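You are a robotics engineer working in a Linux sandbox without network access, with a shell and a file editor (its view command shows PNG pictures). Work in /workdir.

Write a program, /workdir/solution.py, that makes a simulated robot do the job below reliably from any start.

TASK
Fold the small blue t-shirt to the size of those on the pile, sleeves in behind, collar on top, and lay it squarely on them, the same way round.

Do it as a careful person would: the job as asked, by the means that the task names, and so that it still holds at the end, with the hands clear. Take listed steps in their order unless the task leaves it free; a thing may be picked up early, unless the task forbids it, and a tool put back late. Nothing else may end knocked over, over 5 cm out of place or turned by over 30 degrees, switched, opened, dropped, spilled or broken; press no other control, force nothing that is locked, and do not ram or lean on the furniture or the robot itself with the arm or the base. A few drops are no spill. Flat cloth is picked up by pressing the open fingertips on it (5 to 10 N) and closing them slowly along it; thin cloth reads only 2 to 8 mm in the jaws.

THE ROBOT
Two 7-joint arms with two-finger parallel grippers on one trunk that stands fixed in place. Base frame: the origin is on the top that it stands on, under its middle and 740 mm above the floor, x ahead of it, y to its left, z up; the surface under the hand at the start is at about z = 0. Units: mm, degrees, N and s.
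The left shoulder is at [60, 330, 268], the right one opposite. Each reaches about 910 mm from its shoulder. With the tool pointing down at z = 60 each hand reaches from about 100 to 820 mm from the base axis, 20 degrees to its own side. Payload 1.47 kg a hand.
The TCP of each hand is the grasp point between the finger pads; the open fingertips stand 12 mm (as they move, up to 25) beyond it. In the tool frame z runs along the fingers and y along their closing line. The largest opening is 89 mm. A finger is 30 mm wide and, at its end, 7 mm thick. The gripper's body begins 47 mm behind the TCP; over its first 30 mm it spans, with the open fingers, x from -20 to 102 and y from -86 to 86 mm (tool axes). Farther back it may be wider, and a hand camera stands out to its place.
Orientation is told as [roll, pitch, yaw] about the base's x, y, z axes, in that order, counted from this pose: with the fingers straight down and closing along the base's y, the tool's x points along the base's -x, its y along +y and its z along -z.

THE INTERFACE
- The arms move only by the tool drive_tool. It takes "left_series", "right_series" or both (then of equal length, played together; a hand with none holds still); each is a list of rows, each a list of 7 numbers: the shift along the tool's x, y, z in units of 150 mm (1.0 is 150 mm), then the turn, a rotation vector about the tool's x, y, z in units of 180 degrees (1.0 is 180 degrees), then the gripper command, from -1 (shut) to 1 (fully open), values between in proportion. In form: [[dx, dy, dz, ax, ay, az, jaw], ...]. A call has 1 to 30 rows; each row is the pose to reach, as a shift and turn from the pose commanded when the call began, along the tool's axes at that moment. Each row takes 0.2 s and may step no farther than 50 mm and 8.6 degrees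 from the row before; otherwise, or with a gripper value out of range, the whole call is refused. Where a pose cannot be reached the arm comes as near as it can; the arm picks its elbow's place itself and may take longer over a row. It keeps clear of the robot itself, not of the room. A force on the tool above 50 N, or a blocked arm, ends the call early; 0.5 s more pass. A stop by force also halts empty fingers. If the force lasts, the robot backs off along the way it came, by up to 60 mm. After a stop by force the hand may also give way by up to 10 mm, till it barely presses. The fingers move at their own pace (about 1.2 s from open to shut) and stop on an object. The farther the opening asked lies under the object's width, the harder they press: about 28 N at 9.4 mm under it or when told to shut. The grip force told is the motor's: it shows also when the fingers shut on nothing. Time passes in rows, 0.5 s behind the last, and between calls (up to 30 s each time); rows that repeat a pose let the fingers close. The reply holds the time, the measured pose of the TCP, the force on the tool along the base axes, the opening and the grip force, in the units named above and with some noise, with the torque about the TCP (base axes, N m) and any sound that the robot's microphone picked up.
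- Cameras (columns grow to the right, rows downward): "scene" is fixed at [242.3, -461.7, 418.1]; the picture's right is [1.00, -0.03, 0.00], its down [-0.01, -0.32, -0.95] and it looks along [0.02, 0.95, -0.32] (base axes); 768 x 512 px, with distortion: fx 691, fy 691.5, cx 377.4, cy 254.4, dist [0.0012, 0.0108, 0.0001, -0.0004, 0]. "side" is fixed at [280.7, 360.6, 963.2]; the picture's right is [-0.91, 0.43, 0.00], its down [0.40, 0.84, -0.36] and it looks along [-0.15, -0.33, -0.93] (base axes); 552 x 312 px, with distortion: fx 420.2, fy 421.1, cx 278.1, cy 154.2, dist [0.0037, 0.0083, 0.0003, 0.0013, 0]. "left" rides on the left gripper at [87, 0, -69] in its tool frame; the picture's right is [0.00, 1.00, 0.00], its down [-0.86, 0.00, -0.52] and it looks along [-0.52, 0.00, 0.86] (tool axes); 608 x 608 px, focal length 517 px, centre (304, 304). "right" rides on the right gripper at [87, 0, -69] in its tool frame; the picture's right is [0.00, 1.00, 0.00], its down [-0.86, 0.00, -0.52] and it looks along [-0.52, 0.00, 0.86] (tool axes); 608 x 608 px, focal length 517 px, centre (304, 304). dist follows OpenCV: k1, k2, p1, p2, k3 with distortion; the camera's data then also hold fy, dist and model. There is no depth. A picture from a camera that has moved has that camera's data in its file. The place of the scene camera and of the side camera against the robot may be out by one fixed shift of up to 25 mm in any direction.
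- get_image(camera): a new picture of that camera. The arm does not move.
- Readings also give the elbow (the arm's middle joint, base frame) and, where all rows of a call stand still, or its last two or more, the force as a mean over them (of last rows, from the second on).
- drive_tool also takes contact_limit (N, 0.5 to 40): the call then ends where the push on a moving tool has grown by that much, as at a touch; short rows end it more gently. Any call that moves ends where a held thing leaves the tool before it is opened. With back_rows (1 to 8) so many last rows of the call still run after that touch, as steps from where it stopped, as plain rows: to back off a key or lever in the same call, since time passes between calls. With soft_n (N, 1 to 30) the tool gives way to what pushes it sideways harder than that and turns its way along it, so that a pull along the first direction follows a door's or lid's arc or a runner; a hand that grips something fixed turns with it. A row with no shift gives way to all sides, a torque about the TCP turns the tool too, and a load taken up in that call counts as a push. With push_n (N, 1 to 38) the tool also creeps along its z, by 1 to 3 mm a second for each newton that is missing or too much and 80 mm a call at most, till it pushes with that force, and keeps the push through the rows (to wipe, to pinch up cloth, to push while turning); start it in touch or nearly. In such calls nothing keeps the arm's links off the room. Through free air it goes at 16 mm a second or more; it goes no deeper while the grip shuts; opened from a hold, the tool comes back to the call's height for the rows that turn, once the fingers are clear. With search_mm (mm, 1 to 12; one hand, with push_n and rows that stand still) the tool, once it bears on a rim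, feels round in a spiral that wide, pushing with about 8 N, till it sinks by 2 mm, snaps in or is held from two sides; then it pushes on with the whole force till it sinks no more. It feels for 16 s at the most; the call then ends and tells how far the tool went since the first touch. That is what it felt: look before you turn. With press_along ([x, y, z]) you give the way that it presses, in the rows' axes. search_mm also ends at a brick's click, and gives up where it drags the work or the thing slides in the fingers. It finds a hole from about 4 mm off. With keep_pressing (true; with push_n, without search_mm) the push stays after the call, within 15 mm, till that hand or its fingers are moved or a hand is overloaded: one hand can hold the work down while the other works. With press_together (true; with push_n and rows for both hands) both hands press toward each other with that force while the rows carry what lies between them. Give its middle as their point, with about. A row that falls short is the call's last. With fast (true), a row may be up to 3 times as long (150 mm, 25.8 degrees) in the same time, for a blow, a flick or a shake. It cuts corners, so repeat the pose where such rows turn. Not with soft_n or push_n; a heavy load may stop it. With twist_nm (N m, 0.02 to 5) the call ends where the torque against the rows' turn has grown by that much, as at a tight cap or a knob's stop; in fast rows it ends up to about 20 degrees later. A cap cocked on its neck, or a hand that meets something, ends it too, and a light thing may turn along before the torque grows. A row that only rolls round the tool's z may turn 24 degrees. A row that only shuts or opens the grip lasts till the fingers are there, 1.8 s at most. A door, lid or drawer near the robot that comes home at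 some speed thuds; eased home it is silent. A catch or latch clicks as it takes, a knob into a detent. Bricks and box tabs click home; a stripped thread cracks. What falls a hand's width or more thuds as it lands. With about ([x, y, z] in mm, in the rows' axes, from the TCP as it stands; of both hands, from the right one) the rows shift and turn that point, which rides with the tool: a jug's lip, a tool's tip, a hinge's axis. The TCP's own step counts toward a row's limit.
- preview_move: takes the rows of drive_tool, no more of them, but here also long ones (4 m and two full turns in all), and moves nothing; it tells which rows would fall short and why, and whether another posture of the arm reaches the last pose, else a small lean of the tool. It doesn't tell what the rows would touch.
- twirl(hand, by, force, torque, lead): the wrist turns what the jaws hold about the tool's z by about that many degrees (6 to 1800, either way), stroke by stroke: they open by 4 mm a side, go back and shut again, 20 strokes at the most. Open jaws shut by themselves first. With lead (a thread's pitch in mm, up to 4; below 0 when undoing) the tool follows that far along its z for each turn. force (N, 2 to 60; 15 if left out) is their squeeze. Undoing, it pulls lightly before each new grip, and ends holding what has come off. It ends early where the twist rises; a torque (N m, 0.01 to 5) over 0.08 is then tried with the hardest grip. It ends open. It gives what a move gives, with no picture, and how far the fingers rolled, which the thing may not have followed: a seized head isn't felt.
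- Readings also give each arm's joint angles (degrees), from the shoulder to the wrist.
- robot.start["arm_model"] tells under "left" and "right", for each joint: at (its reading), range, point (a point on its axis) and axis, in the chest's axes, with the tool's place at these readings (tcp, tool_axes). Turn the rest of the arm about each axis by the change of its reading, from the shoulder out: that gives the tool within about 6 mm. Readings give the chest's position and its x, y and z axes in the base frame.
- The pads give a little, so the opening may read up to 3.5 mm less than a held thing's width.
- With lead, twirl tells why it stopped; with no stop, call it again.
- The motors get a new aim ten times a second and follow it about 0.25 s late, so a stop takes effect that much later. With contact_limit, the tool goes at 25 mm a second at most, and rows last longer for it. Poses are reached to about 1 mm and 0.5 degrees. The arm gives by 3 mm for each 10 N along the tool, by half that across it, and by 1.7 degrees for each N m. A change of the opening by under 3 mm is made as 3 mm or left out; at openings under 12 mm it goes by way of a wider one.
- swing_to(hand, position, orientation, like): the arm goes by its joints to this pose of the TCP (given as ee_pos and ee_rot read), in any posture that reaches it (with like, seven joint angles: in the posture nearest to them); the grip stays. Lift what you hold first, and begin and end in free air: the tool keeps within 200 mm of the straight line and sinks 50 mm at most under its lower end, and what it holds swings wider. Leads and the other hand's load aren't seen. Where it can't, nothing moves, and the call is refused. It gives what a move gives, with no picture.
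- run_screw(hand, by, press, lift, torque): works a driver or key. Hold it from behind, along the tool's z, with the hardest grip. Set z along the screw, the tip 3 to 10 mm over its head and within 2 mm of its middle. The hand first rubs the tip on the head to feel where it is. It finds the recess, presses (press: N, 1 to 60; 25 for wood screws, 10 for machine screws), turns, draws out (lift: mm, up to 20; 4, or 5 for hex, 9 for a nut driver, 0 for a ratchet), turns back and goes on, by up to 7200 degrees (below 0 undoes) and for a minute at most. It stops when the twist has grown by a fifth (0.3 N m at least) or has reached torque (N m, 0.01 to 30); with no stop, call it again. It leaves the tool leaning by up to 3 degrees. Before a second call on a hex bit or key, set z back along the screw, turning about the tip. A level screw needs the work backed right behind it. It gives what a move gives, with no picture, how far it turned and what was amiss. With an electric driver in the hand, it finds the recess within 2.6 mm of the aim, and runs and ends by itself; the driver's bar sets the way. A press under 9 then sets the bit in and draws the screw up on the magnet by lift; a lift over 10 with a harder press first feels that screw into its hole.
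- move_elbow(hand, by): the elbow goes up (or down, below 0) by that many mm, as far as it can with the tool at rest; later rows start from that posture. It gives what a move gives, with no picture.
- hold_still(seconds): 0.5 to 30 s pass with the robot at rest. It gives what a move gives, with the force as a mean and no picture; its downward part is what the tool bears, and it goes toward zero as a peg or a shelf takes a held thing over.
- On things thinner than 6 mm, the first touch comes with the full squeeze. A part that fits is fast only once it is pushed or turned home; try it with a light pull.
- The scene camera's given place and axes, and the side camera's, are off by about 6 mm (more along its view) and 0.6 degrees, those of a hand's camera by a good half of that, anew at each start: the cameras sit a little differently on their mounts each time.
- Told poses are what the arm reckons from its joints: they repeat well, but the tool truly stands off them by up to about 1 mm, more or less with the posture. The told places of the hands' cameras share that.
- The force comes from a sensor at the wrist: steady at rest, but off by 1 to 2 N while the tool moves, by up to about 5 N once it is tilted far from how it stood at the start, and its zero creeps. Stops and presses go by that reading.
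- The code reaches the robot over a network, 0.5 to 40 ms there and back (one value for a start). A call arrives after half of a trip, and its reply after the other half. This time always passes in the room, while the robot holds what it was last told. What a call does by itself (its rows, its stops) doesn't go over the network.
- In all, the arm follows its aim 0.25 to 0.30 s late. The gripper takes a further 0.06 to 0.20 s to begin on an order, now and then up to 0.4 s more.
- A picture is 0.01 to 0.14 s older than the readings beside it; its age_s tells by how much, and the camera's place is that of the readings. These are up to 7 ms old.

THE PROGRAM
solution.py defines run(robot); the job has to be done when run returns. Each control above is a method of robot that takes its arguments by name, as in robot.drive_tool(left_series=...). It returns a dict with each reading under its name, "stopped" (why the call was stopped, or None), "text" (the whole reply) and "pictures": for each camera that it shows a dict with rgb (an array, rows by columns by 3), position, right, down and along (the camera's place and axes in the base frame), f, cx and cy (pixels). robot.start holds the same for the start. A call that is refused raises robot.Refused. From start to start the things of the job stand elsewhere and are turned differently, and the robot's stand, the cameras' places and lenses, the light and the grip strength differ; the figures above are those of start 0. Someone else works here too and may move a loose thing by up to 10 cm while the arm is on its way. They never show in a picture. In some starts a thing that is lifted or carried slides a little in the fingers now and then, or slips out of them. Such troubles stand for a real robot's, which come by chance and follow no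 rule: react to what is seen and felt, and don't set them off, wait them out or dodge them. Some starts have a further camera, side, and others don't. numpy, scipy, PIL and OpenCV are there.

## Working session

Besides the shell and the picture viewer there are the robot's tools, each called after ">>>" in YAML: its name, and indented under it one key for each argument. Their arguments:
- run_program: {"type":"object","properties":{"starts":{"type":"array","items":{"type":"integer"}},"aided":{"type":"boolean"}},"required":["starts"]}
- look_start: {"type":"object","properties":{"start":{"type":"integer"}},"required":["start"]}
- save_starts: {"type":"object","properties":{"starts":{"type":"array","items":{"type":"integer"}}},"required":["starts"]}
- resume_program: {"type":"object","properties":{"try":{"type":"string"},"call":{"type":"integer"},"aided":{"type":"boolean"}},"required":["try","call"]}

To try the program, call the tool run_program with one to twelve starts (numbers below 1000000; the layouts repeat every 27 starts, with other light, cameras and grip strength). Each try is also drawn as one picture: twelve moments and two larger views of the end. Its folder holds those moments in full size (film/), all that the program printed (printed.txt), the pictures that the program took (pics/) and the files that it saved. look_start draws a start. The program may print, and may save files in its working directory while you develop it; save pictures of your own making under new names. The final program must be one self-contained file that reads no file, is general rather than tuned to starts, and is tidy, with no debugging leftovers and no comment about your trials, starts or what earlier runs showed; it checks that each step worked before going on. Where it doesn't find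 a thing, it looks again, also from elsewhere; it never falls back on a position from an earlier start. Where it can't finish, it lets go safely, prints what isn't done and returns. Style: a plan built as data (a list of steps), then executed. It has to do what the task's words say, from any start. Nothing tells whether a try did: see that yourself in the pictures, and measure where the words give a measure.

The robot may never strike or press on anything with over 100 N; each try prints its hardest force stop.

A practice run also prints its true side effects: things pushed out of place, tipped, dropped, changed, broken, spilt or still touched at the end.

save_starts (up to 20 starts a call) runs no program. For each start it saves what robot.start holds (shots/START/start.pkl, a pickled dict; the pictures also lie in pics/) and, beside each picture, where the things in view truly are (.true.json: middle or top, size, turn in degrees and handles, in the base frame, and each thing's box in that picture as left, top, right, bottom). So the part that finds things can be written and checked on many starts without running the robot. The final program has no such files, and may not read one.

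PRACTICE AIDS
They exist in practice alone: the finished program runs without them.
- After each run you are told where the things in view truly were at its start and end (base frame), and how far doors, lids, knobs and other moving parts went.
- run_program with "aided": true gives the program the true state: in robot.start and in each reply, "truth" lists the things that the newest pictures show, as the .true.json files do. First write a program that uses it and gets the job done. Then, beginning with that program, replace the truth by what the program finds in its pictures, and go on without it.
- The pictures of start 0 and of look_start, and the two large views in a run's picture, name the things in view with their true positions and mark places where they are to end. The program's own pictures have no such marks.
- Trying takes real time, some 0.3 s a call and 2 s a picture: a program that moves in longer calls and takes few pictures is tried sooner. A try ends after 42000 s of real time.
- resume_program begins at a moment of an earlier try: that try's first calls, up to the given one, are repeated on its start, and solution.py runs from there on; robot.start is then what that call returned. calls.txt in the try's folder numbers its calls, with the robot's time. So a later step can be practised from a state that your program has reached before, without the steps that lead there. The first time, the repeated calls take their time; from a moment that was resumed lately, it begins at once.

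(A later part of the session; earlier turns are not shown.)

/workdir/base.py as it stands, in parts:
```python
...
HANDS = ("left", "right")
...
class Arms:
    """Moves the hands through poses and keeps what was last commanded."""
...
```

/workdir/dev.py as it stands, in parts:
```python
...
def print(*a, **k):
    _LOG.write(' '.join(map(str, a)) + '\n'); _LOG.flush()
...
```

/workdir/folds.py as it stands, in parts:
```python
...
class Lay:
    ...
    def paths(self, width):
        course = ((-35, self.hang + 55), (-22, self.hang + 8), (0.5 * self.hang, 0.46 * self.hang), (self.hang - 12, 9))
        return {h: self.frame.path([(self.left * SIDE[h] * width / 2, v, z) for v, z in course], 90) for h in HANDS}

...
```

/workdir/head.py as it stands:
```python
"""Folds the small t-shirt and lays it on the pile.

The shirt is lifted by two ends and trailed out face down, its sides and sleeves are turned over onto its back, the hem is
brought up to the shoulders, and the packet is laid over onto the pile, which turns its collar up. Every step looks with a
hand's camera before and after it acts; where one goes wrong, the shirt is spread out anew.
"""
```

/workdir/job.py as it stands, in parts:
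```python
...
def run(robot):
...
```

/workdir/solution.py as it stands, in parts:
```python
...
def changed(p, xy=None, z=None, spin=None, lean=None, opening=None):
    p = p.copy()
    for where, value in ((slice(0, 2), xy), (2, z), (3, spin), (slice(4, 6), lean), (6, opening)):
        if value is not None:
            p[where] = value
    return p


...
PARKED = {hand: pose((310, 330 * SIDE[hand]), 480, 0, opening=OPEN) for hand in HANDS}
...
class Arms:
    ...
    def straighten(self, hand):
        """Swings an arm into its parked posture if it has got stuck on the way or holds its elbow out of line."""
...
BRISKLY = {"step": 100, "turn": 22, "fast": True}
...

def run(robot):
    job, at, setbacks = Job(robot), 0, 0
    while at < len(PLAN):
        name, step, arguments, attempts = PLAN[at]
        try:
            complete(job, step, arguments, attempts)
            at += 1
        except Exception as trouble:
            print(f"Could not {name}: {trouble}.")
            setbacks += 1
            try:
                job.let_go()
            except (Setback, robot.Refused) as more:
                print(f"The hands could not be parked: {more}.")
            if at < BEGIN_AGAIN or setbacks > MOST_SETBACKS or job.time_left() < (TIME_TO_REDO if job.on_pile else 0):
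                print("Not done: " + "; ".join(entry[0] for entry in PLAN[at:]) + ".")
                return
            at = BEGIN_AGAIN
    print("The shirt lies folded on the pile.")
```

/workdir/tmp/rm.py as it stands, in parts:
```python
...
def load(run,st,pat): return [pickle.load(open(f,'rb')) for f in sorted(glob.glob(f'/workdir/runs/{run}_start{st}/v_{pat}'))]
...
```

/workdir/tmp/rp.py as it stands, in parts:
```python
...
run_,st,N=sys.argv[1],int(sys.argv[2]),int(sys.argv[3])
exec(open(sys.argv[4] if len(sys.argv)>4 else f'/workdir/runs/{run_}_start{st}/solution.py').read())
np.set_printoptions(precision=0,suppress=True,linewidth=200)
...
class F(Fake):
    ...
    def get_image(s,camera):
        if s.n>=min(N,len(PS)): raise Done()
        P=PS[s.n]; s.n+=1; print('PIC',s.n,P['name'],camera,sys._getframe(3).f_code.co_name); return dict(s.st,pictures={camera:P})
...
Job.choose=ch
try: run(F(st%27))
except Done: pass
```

View /workdir/tmp/s.png

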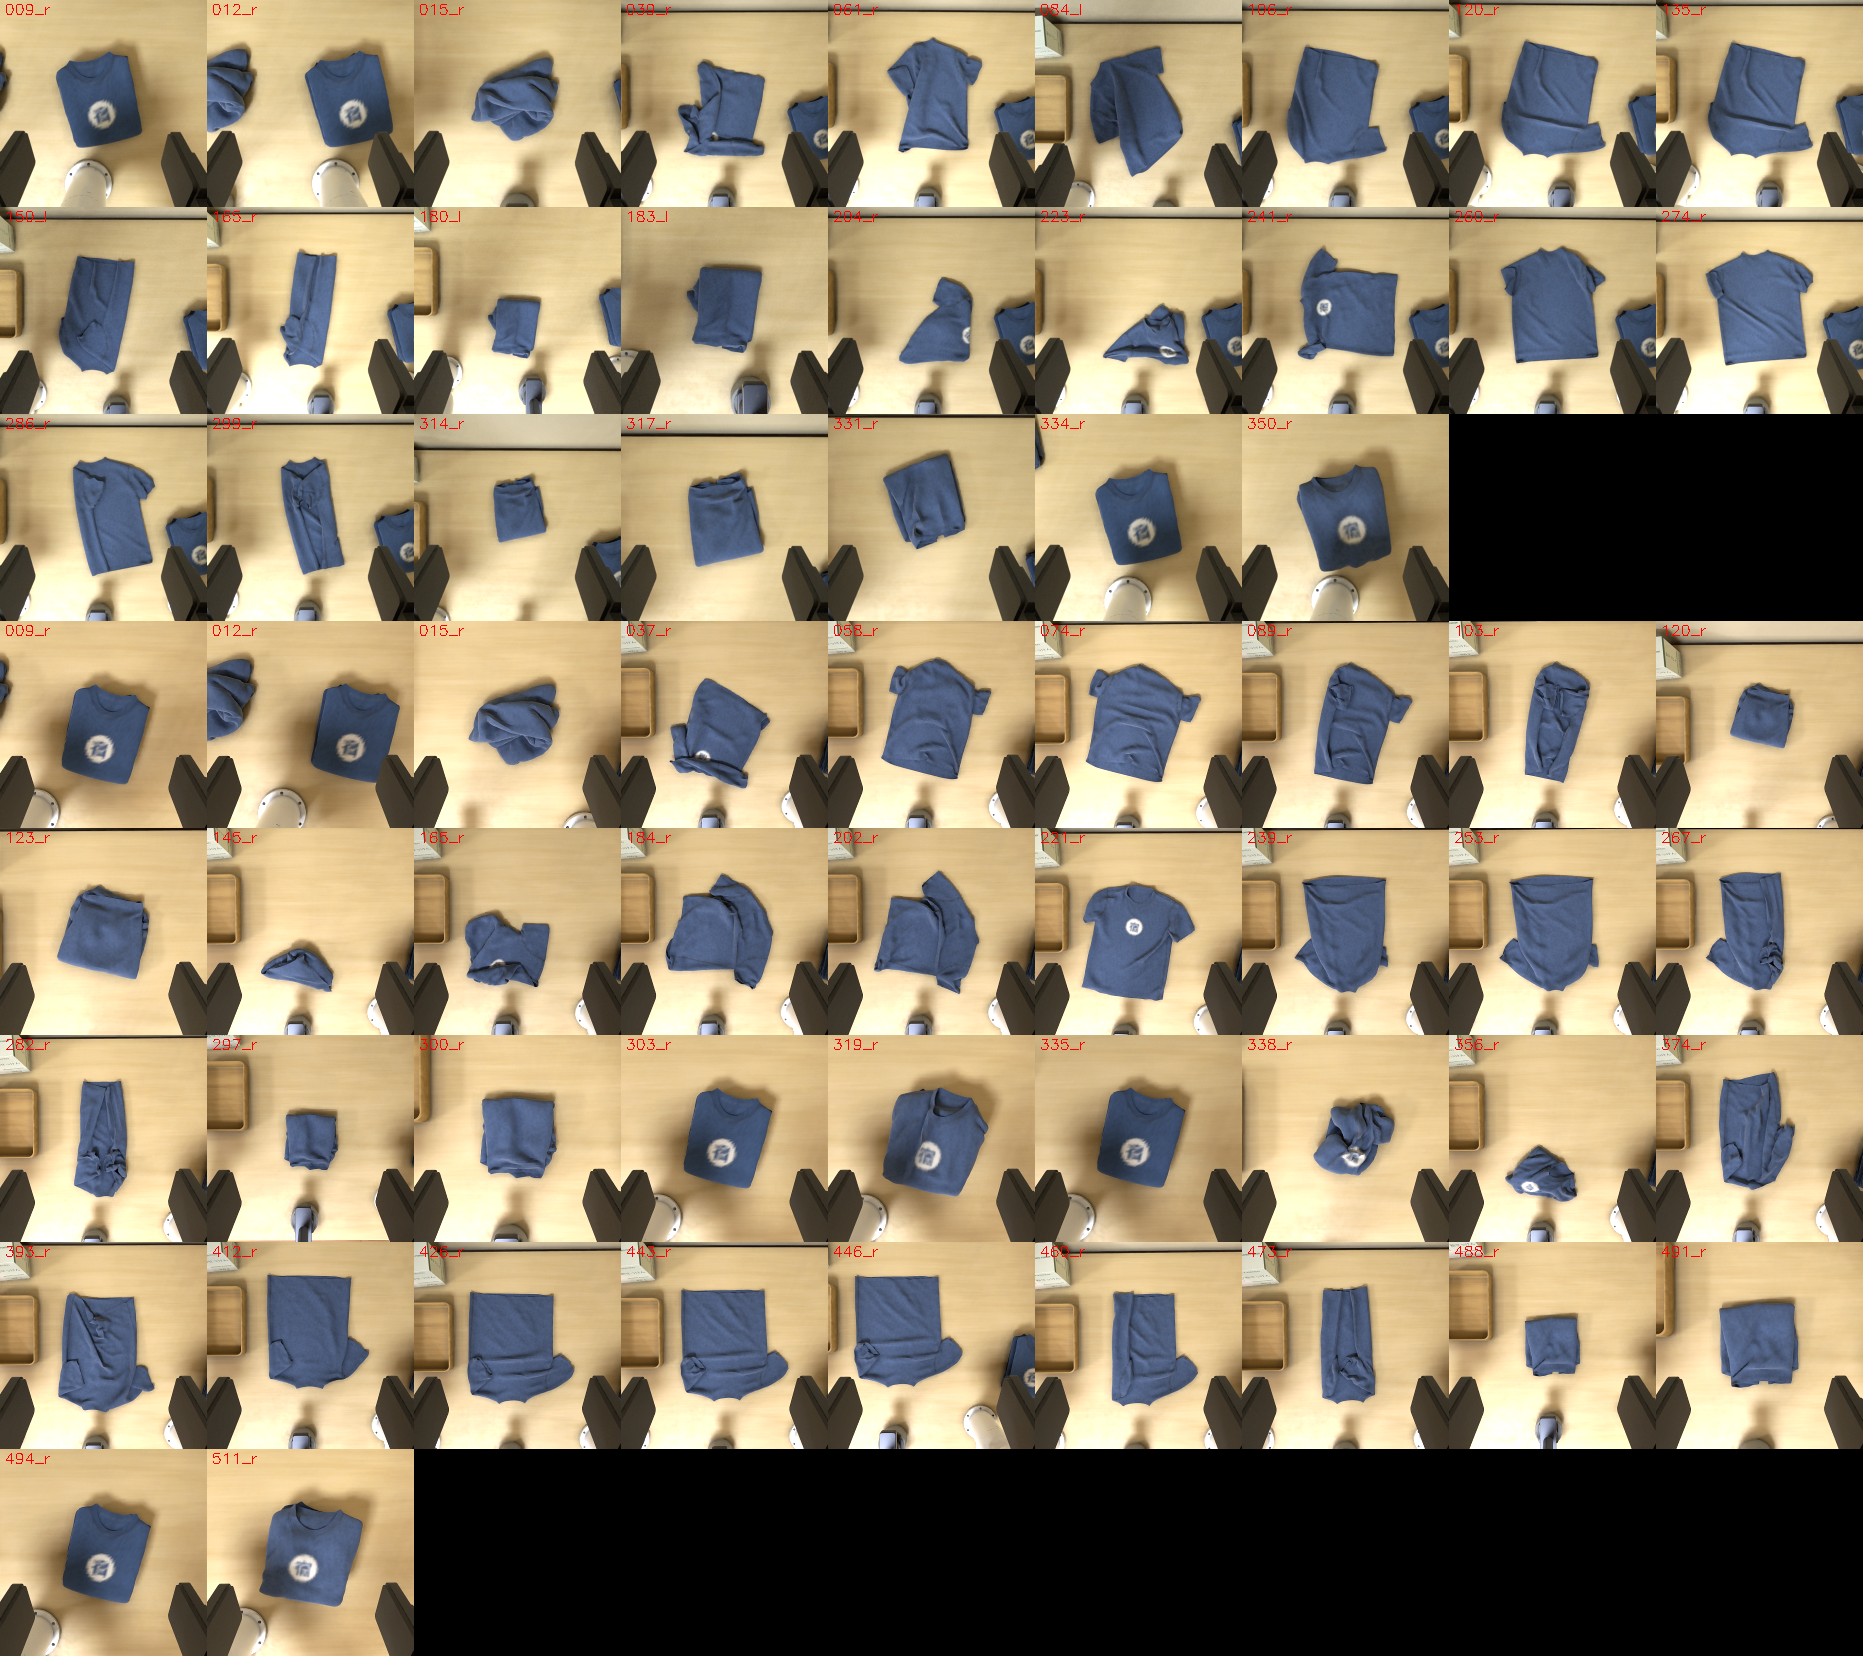

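```bash
cd /workdir && cat >> tmp/rp.py <<'EOF'
EOF
python3 - <<'EOF'
import re
s=open('/workdir/tmp/rp.py').read()
s=s.replace("try: run(F(st%27))","""_go=Arms.go; CALLS=[]
def go(self,paths,**k):
    CALLS.append(({h:np.array(p).tolist() for h,p in paths.items()},k,sys._getframe(1).f_code.co_name,{h:self.at[h].tolist() for h in HANDS})); return _go(self,paths,**k)
Arms.go=go
try: run(F(st%27))""")
s+="\nimport pickle; pickle.dump(CALLS,open('/workdir/tmp/calls.pkl','wb'))\n"
open('/workdir/tmp/rp.py','w').write(s)
EOF
python3 tmp/rp.py 024 178 11 >/dev/null; python3 - <<'EOF'
import pickle,numpy as np
np.set_printoptions(precision=1,suppress=True,linewidth=200)
for p,k,f,at in pickle.load(open('/workdir/tmp/calls.pkl','rb'))[-9:-3]:
    print(f,k); 
    for h in p: print('  ',h,np.array(p[h]).round(1).tolist())
EOF
for s in 168 170 176 191 175; do awk '{printf "%s:%.1f ", substr($4,1,1),$2-p; p=$2}' runs/024_start$s/calls.txt | cut -c 380-700; echo; done; python3 -c "
import pickle; s=pickle.load(open('/workdir/shots/0/start.pkl','rb')); print(s['arm_model']['left'])"
```

```text
follow {'step': 100, 'turn': 22, 'fast': True}
   left [[310.0, 330.0, 480.0, 0.0, 0.0, 0.0, 89.0]]
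   right [[310.0, -330.0, 480.0, 0.0, 0.0, 0.0, 89.0]]
follow {'step': 100, 'turn': 22, 'fast': True}
   left [[372.1, 112.0, 576.0, 0.0, 31.1, 0.0, 89.0]]
   right [[310.0, -330.0, 480.0, 0.0, 0.0, 0.0, 89.0]]
follow {'step': 100, 'turn': 22, 'fast': True}
   left [[206.0, 98.8, 134.5, 104.4, 0.1, 1.4, 42.0]]
   right [[234.7, -9.6, 135.6, -72.8, -1.9, 6.3, 42.0]]
move {'step': 40}
   left [[206.0, 98.9, 41.5, 104.4, 0.1, 1.4, 42.0]]
   right [[234.6, -9.3, 42.4, -72.8, -1.9, 6.3, 42.0]]
move {'push_n': 8}
   left [[206.0, 98.9, 41.5, 104.4, 0.1, 1.4, 42.0], [206.0, 98.9, 41.5, 104.4, 0.1, 1.4, 42.0], [206.0, 98.9, 41.5, 104.4, 0.1, 1.4, 42.0], [206.0, 98.9, 41.5, 104.4, 0.1, 1.4, 42.0], [206.0, 98.9, 41.5, 104.4, 0.1, 1.4, 0.0]]
   right [[234.6, -9.3, 42.4, -72.8, -1.9, 6.3, 42.0], [234.6, -9.3, 42.4, -72.8, -1.9, 6.3, 42.0], [234.6, -9.3, 42.4, -72.8, -1.9, 6.3, 42.0], [234.6, -9.3, 42.4, -72.8, -1.9, 6.3, 42.0], [234.6, -9.3, 42.4, -72.8, -1.9, 6.3, 0.0]]
move {'step': 36}
   left [[259.7, 117.0, 92.2, 107.2, 7.4, 1.0, 0.0], [373.7, 146.3, 169.8, 107.2, 2.4, -7.6, 0.0], [485.7, 172.0, 150.6, 107.2, 2.4, -7.6, 0.0], [595.1, 205.8, 49.9, 107.2, 2.4, -7.6, 0.0]]
   right [[291.4, 9.7, 93.9, -72.8, -2.4, 7.6, 0.0], [404.2, 35.6, 171.7, -72.8, -2.4, 7.6, 0.0], [517.0, 61.5, 152.2, -72.8, -2.4, 7.6, 0.0], [623.1, 95.6, 52.5, -72.8, 7.6, 7.6, 0.0]]
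p:0.0 d:3.2 d:2.0 d:2.4 d:3.7 d:2.2 p:0.0 d:2.4 s:1.2 p:0.0 d:1.2 g:0.0 p:0.2 p:0.0 d:2.5 d:1.3 d:2.8 d:2.7 d:2.2 p:0.0 d:2.4 s:1.4 p:0.1 d:1.1 g:0.0 p:2.2 p:0.0 d:2.5 d:2.3 d:2.6 d:4.0 d:2.5 p:0.0 d:2.6 s:1.2 s:1.3 p:0.0 d:1.2 g:0.0 p:0.2 d:1.3 g:0.0 p:0.5 p:0.0 d:1.7 d:1.2 d:2.7 d:6.6 d:3.1 p:0.0 d:2.0 s:1.4 p:0.0 d:1

d:1.2 g:0.0 p:0.1 d:1.5 g:0.0 p:0.4 p:0.0 d:1.9 d:2.0 d:2.3 d:1.0 d:1.1 d:2.6 p:0.0 d:1.5 p:0.0 d:2.0 g:0.0 p:0.2 p:0.0 d:2.8 d:2.0 d:2.3 d:3.3 d:2.0 p:0.0 d:1.6 p:0.0 d:1.1 g:0.0 p:0.3 p:0.0 d:2.5 d:2.0 d:2.3 d:4.0 d:3.1 p:0.0 d:2.4 s:1.3 p:0.0 d:1.1 g:0.0 p:2.5 p:0.0 d:1.6 d:2.1 d:2.5 d:4.0 d:2.1 p:0.0 d:1.9 s:1.2 s:1

:0.0 d:1.8 d:1.2 d:3.1 d:2.6 d:2.3 p:0.1 d:1.8 p:0.1 d:1.6 g:0.0 p:2.3 p:0.1 d:1.8 d:1.9 d:6.3 d:4.6 d:3.0 p:0.0 d:2.1 s:1.3 s:1.2 p:0.1 d:1.6 g:0.0 p:0.2 d:2.4 g:0.0 p:0.7 p:0.0 d:2.5 d:1.2 d:2.5 d:6.6 d:2.2 p:0.0 d:1.6 s:1.5 p:0.0 d:1.4 g:0.0 p:0.1 d:1.5 g:0.0 p:1.3 p:0.0 p:0.0 p:0.0 p:0.0 p:0.1 d:2.2 d:1.1 d:3.4 d:0.

g:0.0 p:0.3 p:0.0 d:2.8 d:1.9 d:2.3 d:3.8 d:2.7 p:0.0 d:1.7 p:0.1 d:2.1 g:0.0 p:2.4 p:0.0 d:2.4 d:1.6 d:2.5 d:4.8 d:2.1 p:0.1 d:1.9 s:1.4 s:1.3 p:0.1 d:2.1 g:0.1 p:0.1 d:1.9 g:0.1 p:0.6 p:0.1 d:1.9 d:1.7 d:3.0 d:6.1 d:2.0 p:0.0 d:2.0 s:4.0 p:0.0 d:1.4 g:0.0 p:0.1 d:1.8 g:0.0 p:8.2 p:0.0 d:3.0 d:1.7 d:3.2 d:2.7 d:4.3 d:1

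d:2.4 d:2.0 d:2.6 d:2.2 d:2.0 p:0.0 d:1.4 p:0.0 d:1.0 g:0.0 p:0.1 p:0.0 d:1.8 d:1.2 d:2.3 d:3.0 d:2.2 p:0.0 d:2.4 p:0.0 d:1.8 g:0.0 p:0.3 p:0.0 d:3.4 d:2.0 d:2.3 d:2.6 d:3.0 p:0.0 d:4.3 s:5.0 p:0.0 d:1.2 g:0.0 p:2.3 p:0.0 d:2.9 d:2.0 d:2.6 d:4.6 d:3.0 p:0.0 d:2.9 s:1.5 p:0.0 d:1.8 g:0.0 p:0.2 d:1.2 g:0.0 p:0.5 p:0.0 d:2

{'at': [-38.78, -23.28, 6.24, 119.19, 2.51, 84.04, 146.66], 'range': [[-175.0, 175.0], [-116.0, 118.0], [-175.0, 175.0], [-3.0, 181.0], [-175.0, 175.0], [-95.0, 178.0], [-175.0, 175.0]], 'point': [[60.0, 330.0, 0.0], [60.0, 330.0, 0.0], [-30.3, 257.5, 269.2], [10.7, 283.0, 289.8], [304.0, 471.7, 330.9], [304.0, 471.7, 330.9], [367.4, 513.4, 233.8]], 'axis': [[0.0, 0.0, -1.0], [-0.6264, 0.7795, 0.0], [0.3081, 0.2476, -0.9186], [-0.5448, 0.8375, 0.043], [-0.8311, -0.5461, 0.1049], [-0.5492, 0.8357, -0.0006], [0.0006, 0.0011, 1.0]], 'slides': [False, False, False, False, False, False, False], 'tcp': [367.3, 513.2, 84.0], 'tool_axes': [[-1.0, 0.0005, 0.0006], [0.0005, 1.0, -0.0011], [-0.0006, -0.0011, -1.0]]}
```

```bash
cd /workdir && python3 - <<'EOF'
import pickle
C=pickle.load(open('/workdir/tmp/calls.pkl','rb'))[-9:-3]
src=open('old13/solution.py').read().split("def run(robot):")[0]
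src+='''
CALLS=%r
def run(robot):
    A=Arms(robot)
    def show(tag):
        r=A.reply
        print(tag,round(r["time_s"],1),r["stopped"])
        for h in HANDS: print("   ",h,r[h+"_ee_pos"],r[h+"_ee_rot"],"F",r[h+"_ft_force"],"J",r[h+"_joint angles"],"E",r[h+"_elbow"],r[h+"_opening"])
    A.go({h: changed(at, xy=PARKED[h][:2] + [90, 0], z=420, spin=0.6 * at[3]) for h, at in A.at.items()},**BRISKLY)
    A.go(PARKED,**BRISKLY)
    for h in HANDS: A.straighten(h)
    show("parked")
    for i,(p,k) in enumerate(CALLS[1:]):
        p={h:[np.array(q) for q in np.reshape(v,(-1,7))] for h,v in p.items()}
        if i==4: p={h:v[:1] for h,v in p.items()}
        stop=A.go(p,**k); show(str(i))
        if i in(2,3): robot.get_image(camera="scene")
        if stop: print(A.reply["text"]); break
    A.go({h: changed(A.at[h], z=200, opening=42) for h in HANDS})
'''%[(p,k) for p,k,_,_ in C]
open('solution.py','w').write(src)
EOF
python3 -m py_compile solution.py
```

```text
(no output)
```

>>> run_program:
  starts: [191,193]
  aided: true

```text
start 191: the program ran to its end; ended at 15 s after 11 calls; force stops 0; side effects: none; picture: runs/025_start191/film.png
truly, at the start (base frame, mm): small blue t-shirt middle [351.0, -131.0, 26.0], its own corners (two of the hem, then the upper outer ends) [[367.0, -141.0, 1.0], [345.0, -78.0, 1.0], [330.0, -39.0, 5.0], [402.0, -216.0, 1.0]], the middle of its top edge [372.0, -18.0, 1.0], 23% lying open; folded blue t-shirt middle [227.0, -549.0, 52.0], turned -69.0 degrees; folded blue t-shirt middle [231.0, -545.0, 31.0], turned -68.0 degrees; folded blue t-shirt middle [228.0, -551.0, 10.0], turned -71.0 degrees
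truly, at the end (base frame, mm): small blue t-shirt middle [351.0, -131.0, 26.0], its own corners (two of the hem, then the upper outer ends) [[367.0, -141.0, 1.0], [345.0, -78.0, 1.0], [330.0, -39.0, 5.0], [402.0, -216.0, 1.0]], the middle of its top edge [372.0, -18.0, 1.0], 23% lying open; clothes basket middle [454.0, 310.0, 25.0], turned -90.0 degrees
parked 5.7 None
    left [309.7, 330.0, 479.8] [0.0, 0.0, 179.8] F [0.2, -0.1, 0.2] J [-0.3, -34.6, 0.1, 105.1, 0.1, 109.5, -0.4] E [-62.9, 329.1, 538.9] 88.7
    right [309.9, -330.1, 480.0] [-0.2, 0.1, -179.8] F [0.0, -0.2, 0.2] J [-10.9, -34.9, 5.5, 105.0, 3.6, 109.6, -5.4] E [-61.9, -301.1, 537.9] 88.7
0 6.8 None
    left [372.3, 111.6, 576.1] [-0.3, 30.9, 180.0] F [-0.9, -0.7, -0.5] J [-1.6, -30.2, 28.3, 92.1, 0.1, 87.1, 26.9] E [-47.0, 302.0, 544.1] 88.7
    right [309.8, -330.2, 480.0] [-0.2, 0.1, -179.8] F [0.0, -0.1, 0.4] J [-10.9, -34.9, 5.5, 105.0, 3.5, 109.6, -5.4] E [-61.9, -301.1, 537.9] 88.7
1 8.7 None
    left [207.2, 99.0, 134.7] [0.2, 1.4, -75.2] F [-0.3, 0.1, 0.2] J [-6.2, -62.7, 61.0, 157.1, 52.1, 75.7, 119.5] E [-182.0, 256.9, 425.0] 41.7
    right [234.0, -10.1, 135.2] [0.1, -6.6, 107.2] F [-0.3, 0.2, 0.3] J [-20.6, -57.6, 71.8, 144.9, 63.7, 73.9, 85.0] E [-146.2, -199.1, 439.0] 41.7
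2 10.2 None
    left [206.4, 98.8, 41.9] [0.1, 1.5, -75.4] F [-0.1, 0.2, 0.2] J [-5.0, -32.6, 74.2, 163.5, 51.8, 40.8, 126.3] E [-81.1, 267.0, 521.9] 41.7
    right [234.1, -9.2, 42.6] [0.1, -6.7, 107.4] F [0.0, 0.0, 0.2] J [-28.4, -56.5, 90.9, 147.4, 78.5, 63.1, 78.5] E [-129.9, -166.9, 429.0] 41.7
3 12.7 None
    left [209.2, 94.8, 30.4] [0.4, 0.8, -75.3] F [-0.5, -0.3, 0.0] J [-9.0, -28.9, 79.1, 163.3, 52.8, 35.8, 125.9] E [-63.1, 257.9, 529.1] 0.0
    right [233.3, -8.0, 27.5] [0.1, -6.7, 107.3] F [-0.1, -0.1, 0.1] J [-30.1, -56.7, 94.4, 147.1, 81.1, 61.7, 77.6] E [-126.9, -160.8, 425.9] 0.0
4 13.9 None
    left [257.5, 120.5, 90.1] [7.2, -0.5, -72.9] F [-0.3, 0.1, -0.1] J [-3.6, -43.3, 63.2, 163.8, 46.0, 45.9, 125.0] E [-119.9, 272.1, 498.2] 0.0
    right [291.5, 9.6, 94.0] [-0.1, -8.1, 107.3] F [0.0, 0.1, 0.2] J [-38.7, -54.3, 85.8, 138.1, 70.5, 68.2, 77.2] E [-90.9, -142.0, 442.1] 0.0

start 193: the program ran to its end; ended at 13 s after 9 calls; force stops 0; side effects: none; picture: runs/025_start193/film.png
truly, at the start (base frame, mm): small blue t-shirt middle [369.0, -155.0, 26.0], its own corners (two of the hem, then the upper outer ends) [[387.0, -161.0, 1.0], [351.0, -105.0, 1.0], [328.0, -69.0, 5.0], [438.0, -226.0, 1.0]], the middle of its top edge [364.0, -40.0, 1.0], 24% lying open; folded blue t-shirt middle [276.0, -517.0, 52.0], turned -105.0 degrees; folded blue t-shirt middle [282.0, -518.0, 31.0], turned -104.0 degrees; folded blue t-shirt middle [274.0, -521.0, 10.0], turned -107.0 degrees
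truly, at the end (base frame, mm): small blue t-shirt middle [369.0, -155.0, 26.0], its own corners (two of the hem, then the upper outer ends) [[387.0, -161.0, 1.0], [351.0, -105.0, 1.0], [328.0, -69.0, 5.0], [438.0, -226.0, 1.0]], the middle of its top edge [364.0, -40.0, 1.0], 24% lying open; clothes basket middle [454.0, 310.0, 25.0], turned -90.0 degrees
5, -35.4, 6.4, 105.3, 4.0, 109.5, -6.2] E [-63.0, -297.0, 537.0] 88.8
0 4.4 None
    left [371.7, 111.4, 575.9] [0.1, 30.9, -180.0] F [-0.1, -0.2, 0.3] J [-2.1, -30.6, 28.3, 92.4, 0.9, 86.9, 26.5] E [-49.0, 301.0, 544.1] 88.8
    right [309.5, -330.2, 479.8] [0.0, 0.3, 179.9] F [0.2, 0.0, 0.1] J [-12.7, -35.2, 6.5, 105.2, 4.0, 109.6, -5.9] E [-62.1, -297.0, 537.1] 88.8
1 6.8 None
    left [206.4, 97.2, 135.2] [0.6, 1.2, -75.6] F [-0.1, -0.1, -0.1] J [-5.9, -63.3, 61.1, 157.2, 52.5, 75.8, 119.4] E [-184.0, 258.9, 422.2] 42.0
    right [234.3, -10.6, 135.7] [0.0, -6.8, 107.2] F [0.1, -0.1, 0.2] J [-21.8, -60.8, 71.8, 144.8, 65.7, 76.6, 83.7] E [-151.2, -192.1, 424.9] 41.7
2 9.1 None
    left [206.5, 98.9, 42.2] [0.6, 1.2, -75.6] F [0.0, 0.0, 0.1] J [-4.1, -32.9, 73.9, 163.9, 52.1, 40.3, 126.2] E [-82.8, 269.0, 522.0] 42.0
    right [234.3, -9.4, 42.9] [-0.1, -6.8, 107.2] F [0.0, 0.3, 0.2] J [-28.2, -58.6, 90.5, 147.4, 79.6, 64.8, 78.2] E [-135.9, -165.0, 420.0] 41.7
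3 11.1 stopped in row 5 (right hand): the arm was blocked (forearm on the robot's body); the commanded pose is now the measured one
    left [207.6, 97.6, 31.9] [0.5, 1.1, -75.5] F [0.0, -0.1, 0.0] J [-7.7, -29.7, 77.9, 163.7, 52.6, 36.7, 126.0] E [-68.0, 261.1, 527.9] 0.0
    right [233.0, -8.6, 31.8] [0.1, -6.8, 107.0] F [0.1, -0.3, 0.3] J [-29.4, -58.6, 93.0, 147.3, 81.4, 63.8, 77.8] E [-133.1, -161.0, 418.9] 0.0
time_s: 11.1
left_ee_pos: [207.6, 97.6, 31.9]
left_ee_rot: [0.5, 1.1, -75.5]
left_ft_force: [0.0, -0.1, 0.0]
left_mean force: [0.12, -0.2, -0.15]
left_torque: [0.02, 0.01, -0.01]
left_opening: 0.0
left_gripper_force: 16.6
left_joint angles: [-7.7, -29.7, 77.9, 163.7, 52.6, 36.7, 126.0]
left_elbow: [-68.0, 261.1, 527.9]
right_ee_pos: [233.0, -8.6, 31.8]
right_ee_rot: [0.1, -6.8, 107.0]
right_ft_force: [0.1, -0.3, 0.3]
right_mean force: [0.23, 0.11, 0.02]
right_torque: [0.06, 0.02, 0.0]
right_opening: 0.0
right_gripper_force: 12.6
right_joint angles: [-29.4, -58.6, 93.0, 147.3, 81.4, 63.8, 77.8]
right_elbow: [-133.1, -161.0, 418.9]
left joints allow a turn about the tool's z of: [340.0, 0.0]
right joints allow a turn about the tool's z of: [0.0, -280.0]
the right forearm leant on something, up to 56 N
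chest position: [-0.1, -0.0, 267.9]
chest axes: [[1.0, 0.0, 0.0], [0.0, 1.0, 0.0], [0.0, 0.0, 1.0]]
hardest press of base, trunk or arm so far: 56 N
stops so far: 1
stopped in row 5 (right hand): the arm was blocked (forearm on the robot's body); the commanded pose is now the measured one
```

```bash
cd /workdir && cp old13/solution.py solution.py; ls runs/025_start193/pics runs/025_start193/film; python3 - <<'EOF'
import cv2,numpy as np,glob
a=cv2.imread(sorted(glob.glob('runs/025_start193/pics/*scene.png'))[-1]); 
f=cv2.imread('runs/025_start193/film.png'); print(a.shape,f.shape)
fs=sorted(glob.glob('runs/025_start193/film/*'))
b=cv2.resize(cv2.imread(fs[-3]),(1024,640))
a=cv2.resize(a,(960,640))
cv2.imwrite('tmp/s.png',np.hstack([a,b]))
EOF
grep -rl "leant\|hardest press" runs/*/log.txt runs/*/printed.txt 2>/dev/null | head -30
```

```text
runs/025_start193/film:
00_0s.png
01_0s.png
02_7s.png
03_7s.png
04_7s.png
05_9s.png
06_9s.png
07_11s.png
08_11s.png
09_11s.png
10_13s.png
11_13s.png

runs/025_start193/pics:
000_left.json
000_left.png
000_right.json
000_right.png
000_scene.json
000_scene.png
000_side.json
000_side.png
007_scene.json
007_scene.png
009_scene.json
009_scene.png
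(512, 768, 3) (1000, 1280, 3)
runs/025_start193/printed.txt
```

View /workdir/tmp/s.png

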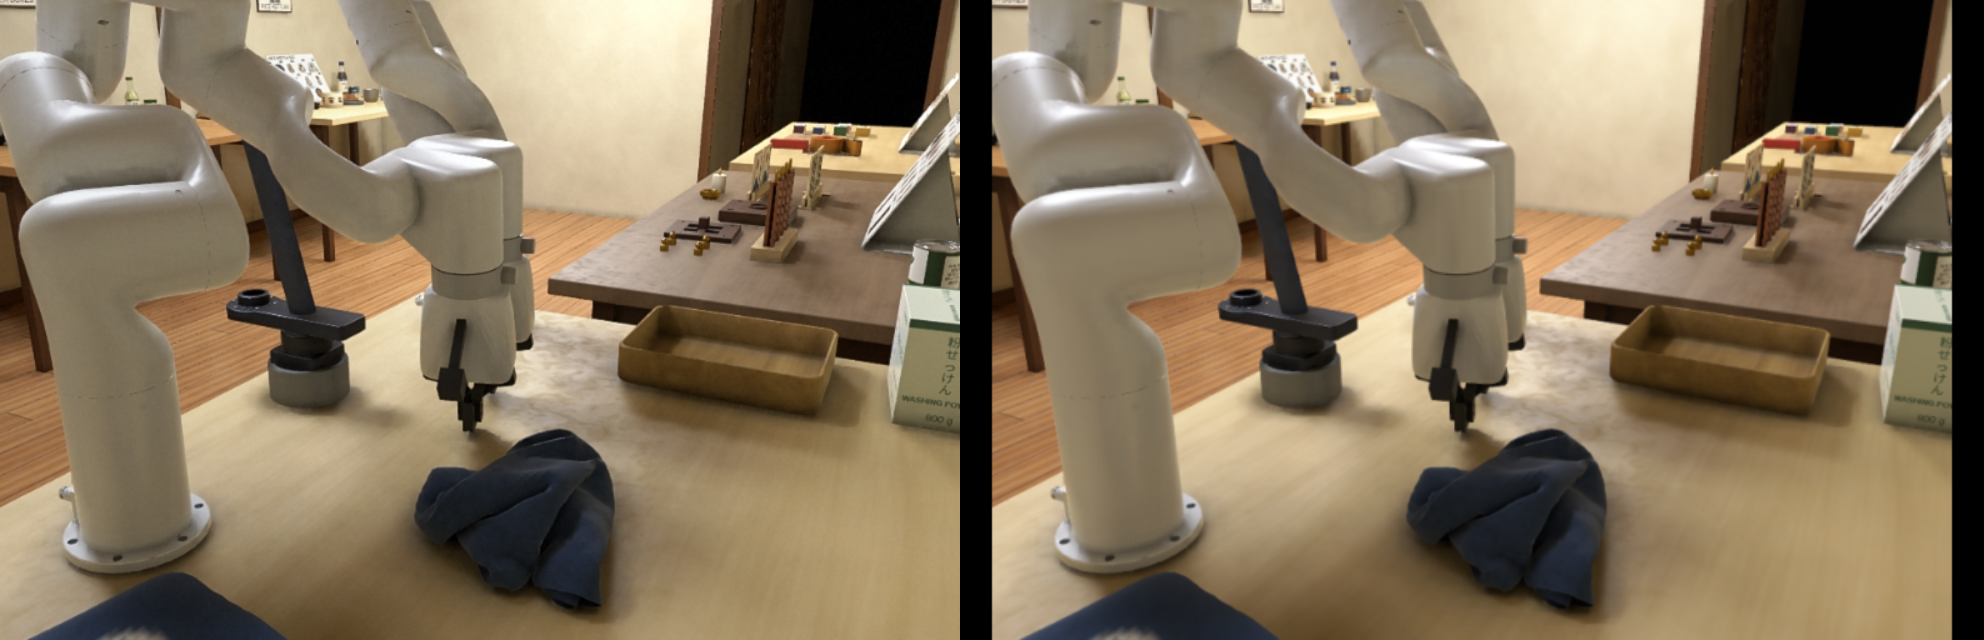

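```bash
cd /workdir && grep -n "#D" head.py base.py top.py plan.py folds.py job.py | cut -c1-230; grep -c "blocked" runs/0[12]*/log.txt | grep -v ":0"; grep -h "blocked" runs/0*/log.txt | sed 's/.*blocked/blocked/' | cut -c1-60 | sort | uniq -c; sed -n 1,40p runs/023_start160/log.txt | cut -c1-250
```

```text
base.py:47:def tip_length(opening):  #D
base.py:48:    """How far the fingertips stand beyond the TCP."""  #D
base.py:49:    return np.sqrt(55.0 ** 2 - (opening / 2 - 9) ** 2) - 30.0  #D
base.py:50:#D
base.py:51:#D
base.py:173:            print('PREVIEW refused')  #D
base.py:175:        if "fall short" in text: print('PREVIEW', text[:200].replace('\n', ' / '))  #D
base.py:210:            print('SWING refused')  #D
base.py:225:def on_plane(picture, pixels, z):  #D
base.py:226:    pixels = np.asarray(pixels, float)  #D
base.py:227:    rays = (picture["along"] + (pixels[..., :1] - picture["cx"]) / picture["f"] * picture["right"]  #D
base.py:228:            + (pixels[..., 1:] - picture["cy"]) / picture["f"] * picture["down"])  #D
base.py:229:    return (picture["position"] + rays * (z - picture["position"][2]) / rays[..., 2:])[..., :2]  #D
base.py:230:#D
base.py:231:#D
job.py:59:        print('FINAL slack', slack, 'print', round(shirt.print.sum() / self.print.sum(), 2), 'at', print_at - (0, PRINT_DOWN), 'creases', creases, 'over', round(overhang(patch, self.frame, self.width, self.length), 1), [
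job.py:114:        if spare <= 0: print('GENTLY', round(spare))  #D
job.py:140:            print('FIT', round(spare), short, {h: np.round([p[0], p[-1]]).astype(int).tolist() for h, p in paths.items()})  #D
job.py:143:        if best[0] >= 14: print('NOWAY', ways and round(ways[0][0]), best[0])  #D
job.py:161:                print('AGAIN', hand)  #D
job.py:190:            print('GRIP', hand, self.arms.opening(hand), round(back @ onward[hand]))  #D
job.py:232:            print('HOOKED')  #D
job.py:333:        self.report(); print('PACKET', packet.width, packet.length, round(packet.fullness, 2), round(packet.overhang, 1))  #D
job.py:344:            site = self.sites[angle]; print('SITE', site.origin, round(site.angle), np.array(site_merit(self.room, site)))  #D
job.py:368:            print('HEM' if is_hem else 'SHOULDERS', angle, face_up, *edge)  #D
job.py:384:            print('TIPS', pair[0][0], pair[1][0])  #D
job.py:401:        print('LAY', 0, round(width), spare)  #D
job.py:437:        print('PILE', self.pile.middle, self.pile.frame.angle, self.pile.width, self.pile.length, self.pile.height, self.pile.fullness, 'wall', self.room.wall)  #D
job.py:465:        print('STATE', self.patch.sum() * 4, round(share, 2), 'up' if self.face_up else 'down', self.print_at is not None, self.frame.origin, round(self.frame.angle), 'misfit', round(misfit, 2), 'sleeves', sleeves)  #D
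job.py:468:            print('MERIT', round(hem_merit(self.room, self.frame)), merits, np.array(folding_merit(self.room, self.frame)))  #D
job.py:488:        self.report(); print('CUFFS', cuffs)  #D
job.py:507:        self.report(); print('SIDE', side, 'crease', round(crease), 'cuff', cuff, 'corner', corner)  #D
job.py:533:        self.report()  #D
job.py:540:        print('PULL', pull, {pull: round(ways(pull)[0][0]) for pull in PULLS})  #D
job.py:562:            print('TURN', expected.origin, expected.angle)  #D
job.py:580:                print('WAY', short, slants, round(fits[0][0] - price))  #D
job.py:598:                    self.arms.picture('scene')  #D
job.py:611:        self.arms.picture('scene')  #D
job.py:616:        print('OFF', offset)  #D
job.py:653:            print('MISS', miss)  #D
job.py:663:        print('STEP', name)  #D
job.py:668:            print('SETBACK', name, trouble, traceback.format_exc() if not isinstance(trouble, Setback) else '')  #D
runs/010_start15/log.txt:2
runs/012_start3/log.txt:2
runs/015_start15/log.txt:2
runs/016_start0/log.txt:2
runs/016_start10/log.txt:2
runs/016_start12/log.txt:2
runs/016_start15/log.txt:1
runs/017_start0/log.txt:3
runs/017_start15/log.txt:2
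runs/018_start57/log.txt:1
runs/021_start144/log.txt:3
runs/022_start151/log.txt:2
runs/022_start158/log.txt:1
runs/023_start162/log.txt:2
runs/023_start555/log.txt:2
     15 blocked (arm near the other arm); the commanded pose is now 
     10 blocked (arm near the robot's body); the commanded pose is n
      4 blocked (hand on the other arm); the commanded pose is now t
LAYOUT None {}
STEP find the shirt and the pile
#1 [5s t=2.6] survey n=10 l:[341 300 575.9] [0 31 -180] F[0.0, 0.1, 0.5] o88.7 g0.1 r:[341 -280 576.3] [0 31 -180] F[0.9, 0.0, 0.1] o88.7 g0.0
#2 pic survey left
#3 pic survey right
#4 [12s t=5.0] survey n=4 l:[341 12 575.8] [0 31 180] F[0.0, -0.2, 0.2] o88.7 g0.2 r:[310 -330 480.0] [0 0 -180] F[0.0, 0.0, 0.1] o88.7 g0.0
#5 pic survey left
#6 [20s t=7.6] find_pile n=4 l:[311 330 480.5] [0 0 180] F[0.0, -0.3, -0.2] o88.7 g0.1 r:[321 -511 376.2] [0 31 -180] F[0.2, 0.1, 0.2] o88.7 g0.0
#7 pic find_pile right
#8 [24s t=8.8] find_pile n=2 l:[311 330 480.6] [0 0 180] F[0.1, -0.4, -0.5] o88.7 g0.1 r:[320 -400 375.5] [0 31 -180] F[0.4, 0.2, -0.1] o88.7 g0.1
#9 pic find_pile right
PILE [ 346.1 -502.9] 23.88361433443707 181.49227026513685 217.63169953139413 51.20072684304347 0.9277321085917679 wall 788.0
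STEP keep the pile clear
STEP spread the shirt out face down
#10 [32s t=11.1] find_shirt n=3 l:[311 330 480.5] [0 0 180] F[0.1, -0.4, -0.1] o88.7 g0.1 r:[277 -120 375.5] [0 31 -180] F[0.1, 0.2, 0.2] o88.7 g0.0
#11 pic find_shirt right
STATE 33704 0.28 up False [ 421.3 -238.6] -45 misfit 40.97 sleeves -60.0
SITE [ 604.8 -112.5] -15 [18.8 16.7 22.5 20. ]
TIPS [289.1  12.3] [ 408.5 -225. ]
FIT 11 0.0 {'left': [[297, -6, 24, 107, 0, 0, 0], [218, 123, 37, 75, 0, 13, 30]], 'right': [[396, -209, 24, 127, 0, 0, 0], [153, -126, 38, 75, -9, -9, 30]]}
#12 [117s t=23.8] pinch n=6 l:[297 -6 135.0] [0 0 -73] F[0.1, -0.1, 0.0] o42.5 g0.0 r:[396 -209 134.8] [0 0 -53] F[0.1, -0.1, -0.1] o41.6 g0.1
#13 [147s t=26.3] gather n=3 l:[297 -6 38.5] [0 0 -73] F[0.0, -0.3, 0.2] o50.4 g0.0 r:[397 -209 38.6] [0 0 -53] F[0.0, -0.2, 0.0] o50.4 g0.1
#14 [252s t=30.3] gather n=5 l:[298 -7 27.0] [0 -0 -72] F[1.1, 0.0, 5.9] o4.3 g28.3 r:[397 -209 27.3] [0 0 -53] F[-0.3, 0.1, 4.6] o5.2 g27.7
#15 [341s t=33.4] lay_out n=11 l:[464 40 486.5] [13 4 -105] F[-0.3, -0.1, -0.6] o4.0 g28.2 r:[410 -177 485.1] [0 -0 -105] F[0.1, -0.1, -0.3] o5.2 g28.5
#16 [413s t=35.2] draw_taut n=9 l:[469 62 486.2] [12 4 -105] F[-0.1, -1.1, -0.4] o4.0 g27.7 r:[405 -199 485.0] [0 -0 -105] F[0.2, 0.6, -0.4] o5.2 g28.1
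    STOP stopped in row 4 (left hand): the force on the tool changed by as much as was asked; the commanded pose now lies on the row's line, as far along as th
LAY 0 262 9.965454600459793
#17 [632s t=40.2] put_down n=20 l:[251 116 34.0] [0 -0 -105] F[0.2, -0.8, 1.4] o4.0 g27.7 r:[188 -132 38.1] [-6 -11 -104] F[0.4, 0.2, -0.1] o5.2 g28.0
#18 [733s t=42.6] release n=6 l:[216 120 147.3] [-3 12 -105] F[0.1, -0.4, -0.1] o30.1 g0.1 r:[153 -123 148.0] [-6 -11 -104] F[-0.2, 0.0, -0.3] o30.1 g0.0
#19 [751s t=43.4] come_free n=1 l:[210 96 177.6] [-3 12 -105] F[0.4, -0.2, 0.1] o30.1 g0.1 r:[160 -99 178.3] [-6 -11 -104] F[0.0, -0.1, -0.4] o30.1 g0.0
#20 [759s t=46.0] come_free n=2 l:[222 144 177.2] [-3 12 -105] F[0.4, -0.5, 0.0] o30.1 g0.1 r:[147 -148 177.8] [-6 -11 -104] F[0.0, 0.1, -0.1] o30.1 g0.0
#21 [766s t=47.6] park n=4 l:[310 330 479.2] [0 -0 -180] F[0.0, -0.4, -0.1] o88.7 g0.0 r:[310 -330 479.3] [0 0 180] F[0.2, -0.2, -0.4] o88.7 g0.1
#22 [770s t=48.8] find_shirt n=3 l:[310 330 479.3] [0 -0 -180] F[-0.3, -0.4, 0.1] o88.7 g0.0 r:[339 -52 575.9] [0 31 180] F[0.7, 0.1, 0.1] o88.7 g0.0
#23 pic find_shirt right
STATE 98304 0.47 up True [174.6 106.1] 142 misfit 18.16 sleeves 8.0
HEM 0 False [ 391.8 -231.3] [527.8  22.2]
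FIT 11 0.0 {'left': [[519, 3, 24, 62, 0, 0, 0], [218, 123, 37, 75, 0, 13, 30]], 'right': [[399, -211, 24, 62, 0, 0, 0], [153, -126, 38, 75, -9, -9, 30]]}
#24 [779s t=51.1] pinch n=6 l:[519 2 134.0] [-0 0 -118] F[0.6, -0.3, 0.6] o41.6 g0.1 r:[398 -210 134.0] [-0 0 -118] F[0.1, 0.0, -0.2] o42.5 g0.0
#25 [796s t=52.2] gather n=3 l:[518 1 34.6] [0 0 -118] F[0.0, -0.1, 0.0] o41.6 g0.0 r:[400 -212 34.6] [-0 0 -118] F[-0.1, 0.0, -0.1] o42.5 g0.0
#26 [899s t=55.0] gather n=5 l:[519 1 27.1] [0 0 -118] F[-1.6, 0.1, 6.2] o2.3 g27.1 r:[400 -210 27.7] [0 0 -118] F[-1.2, 0.5, 6.7] o3.2 g27.0
```

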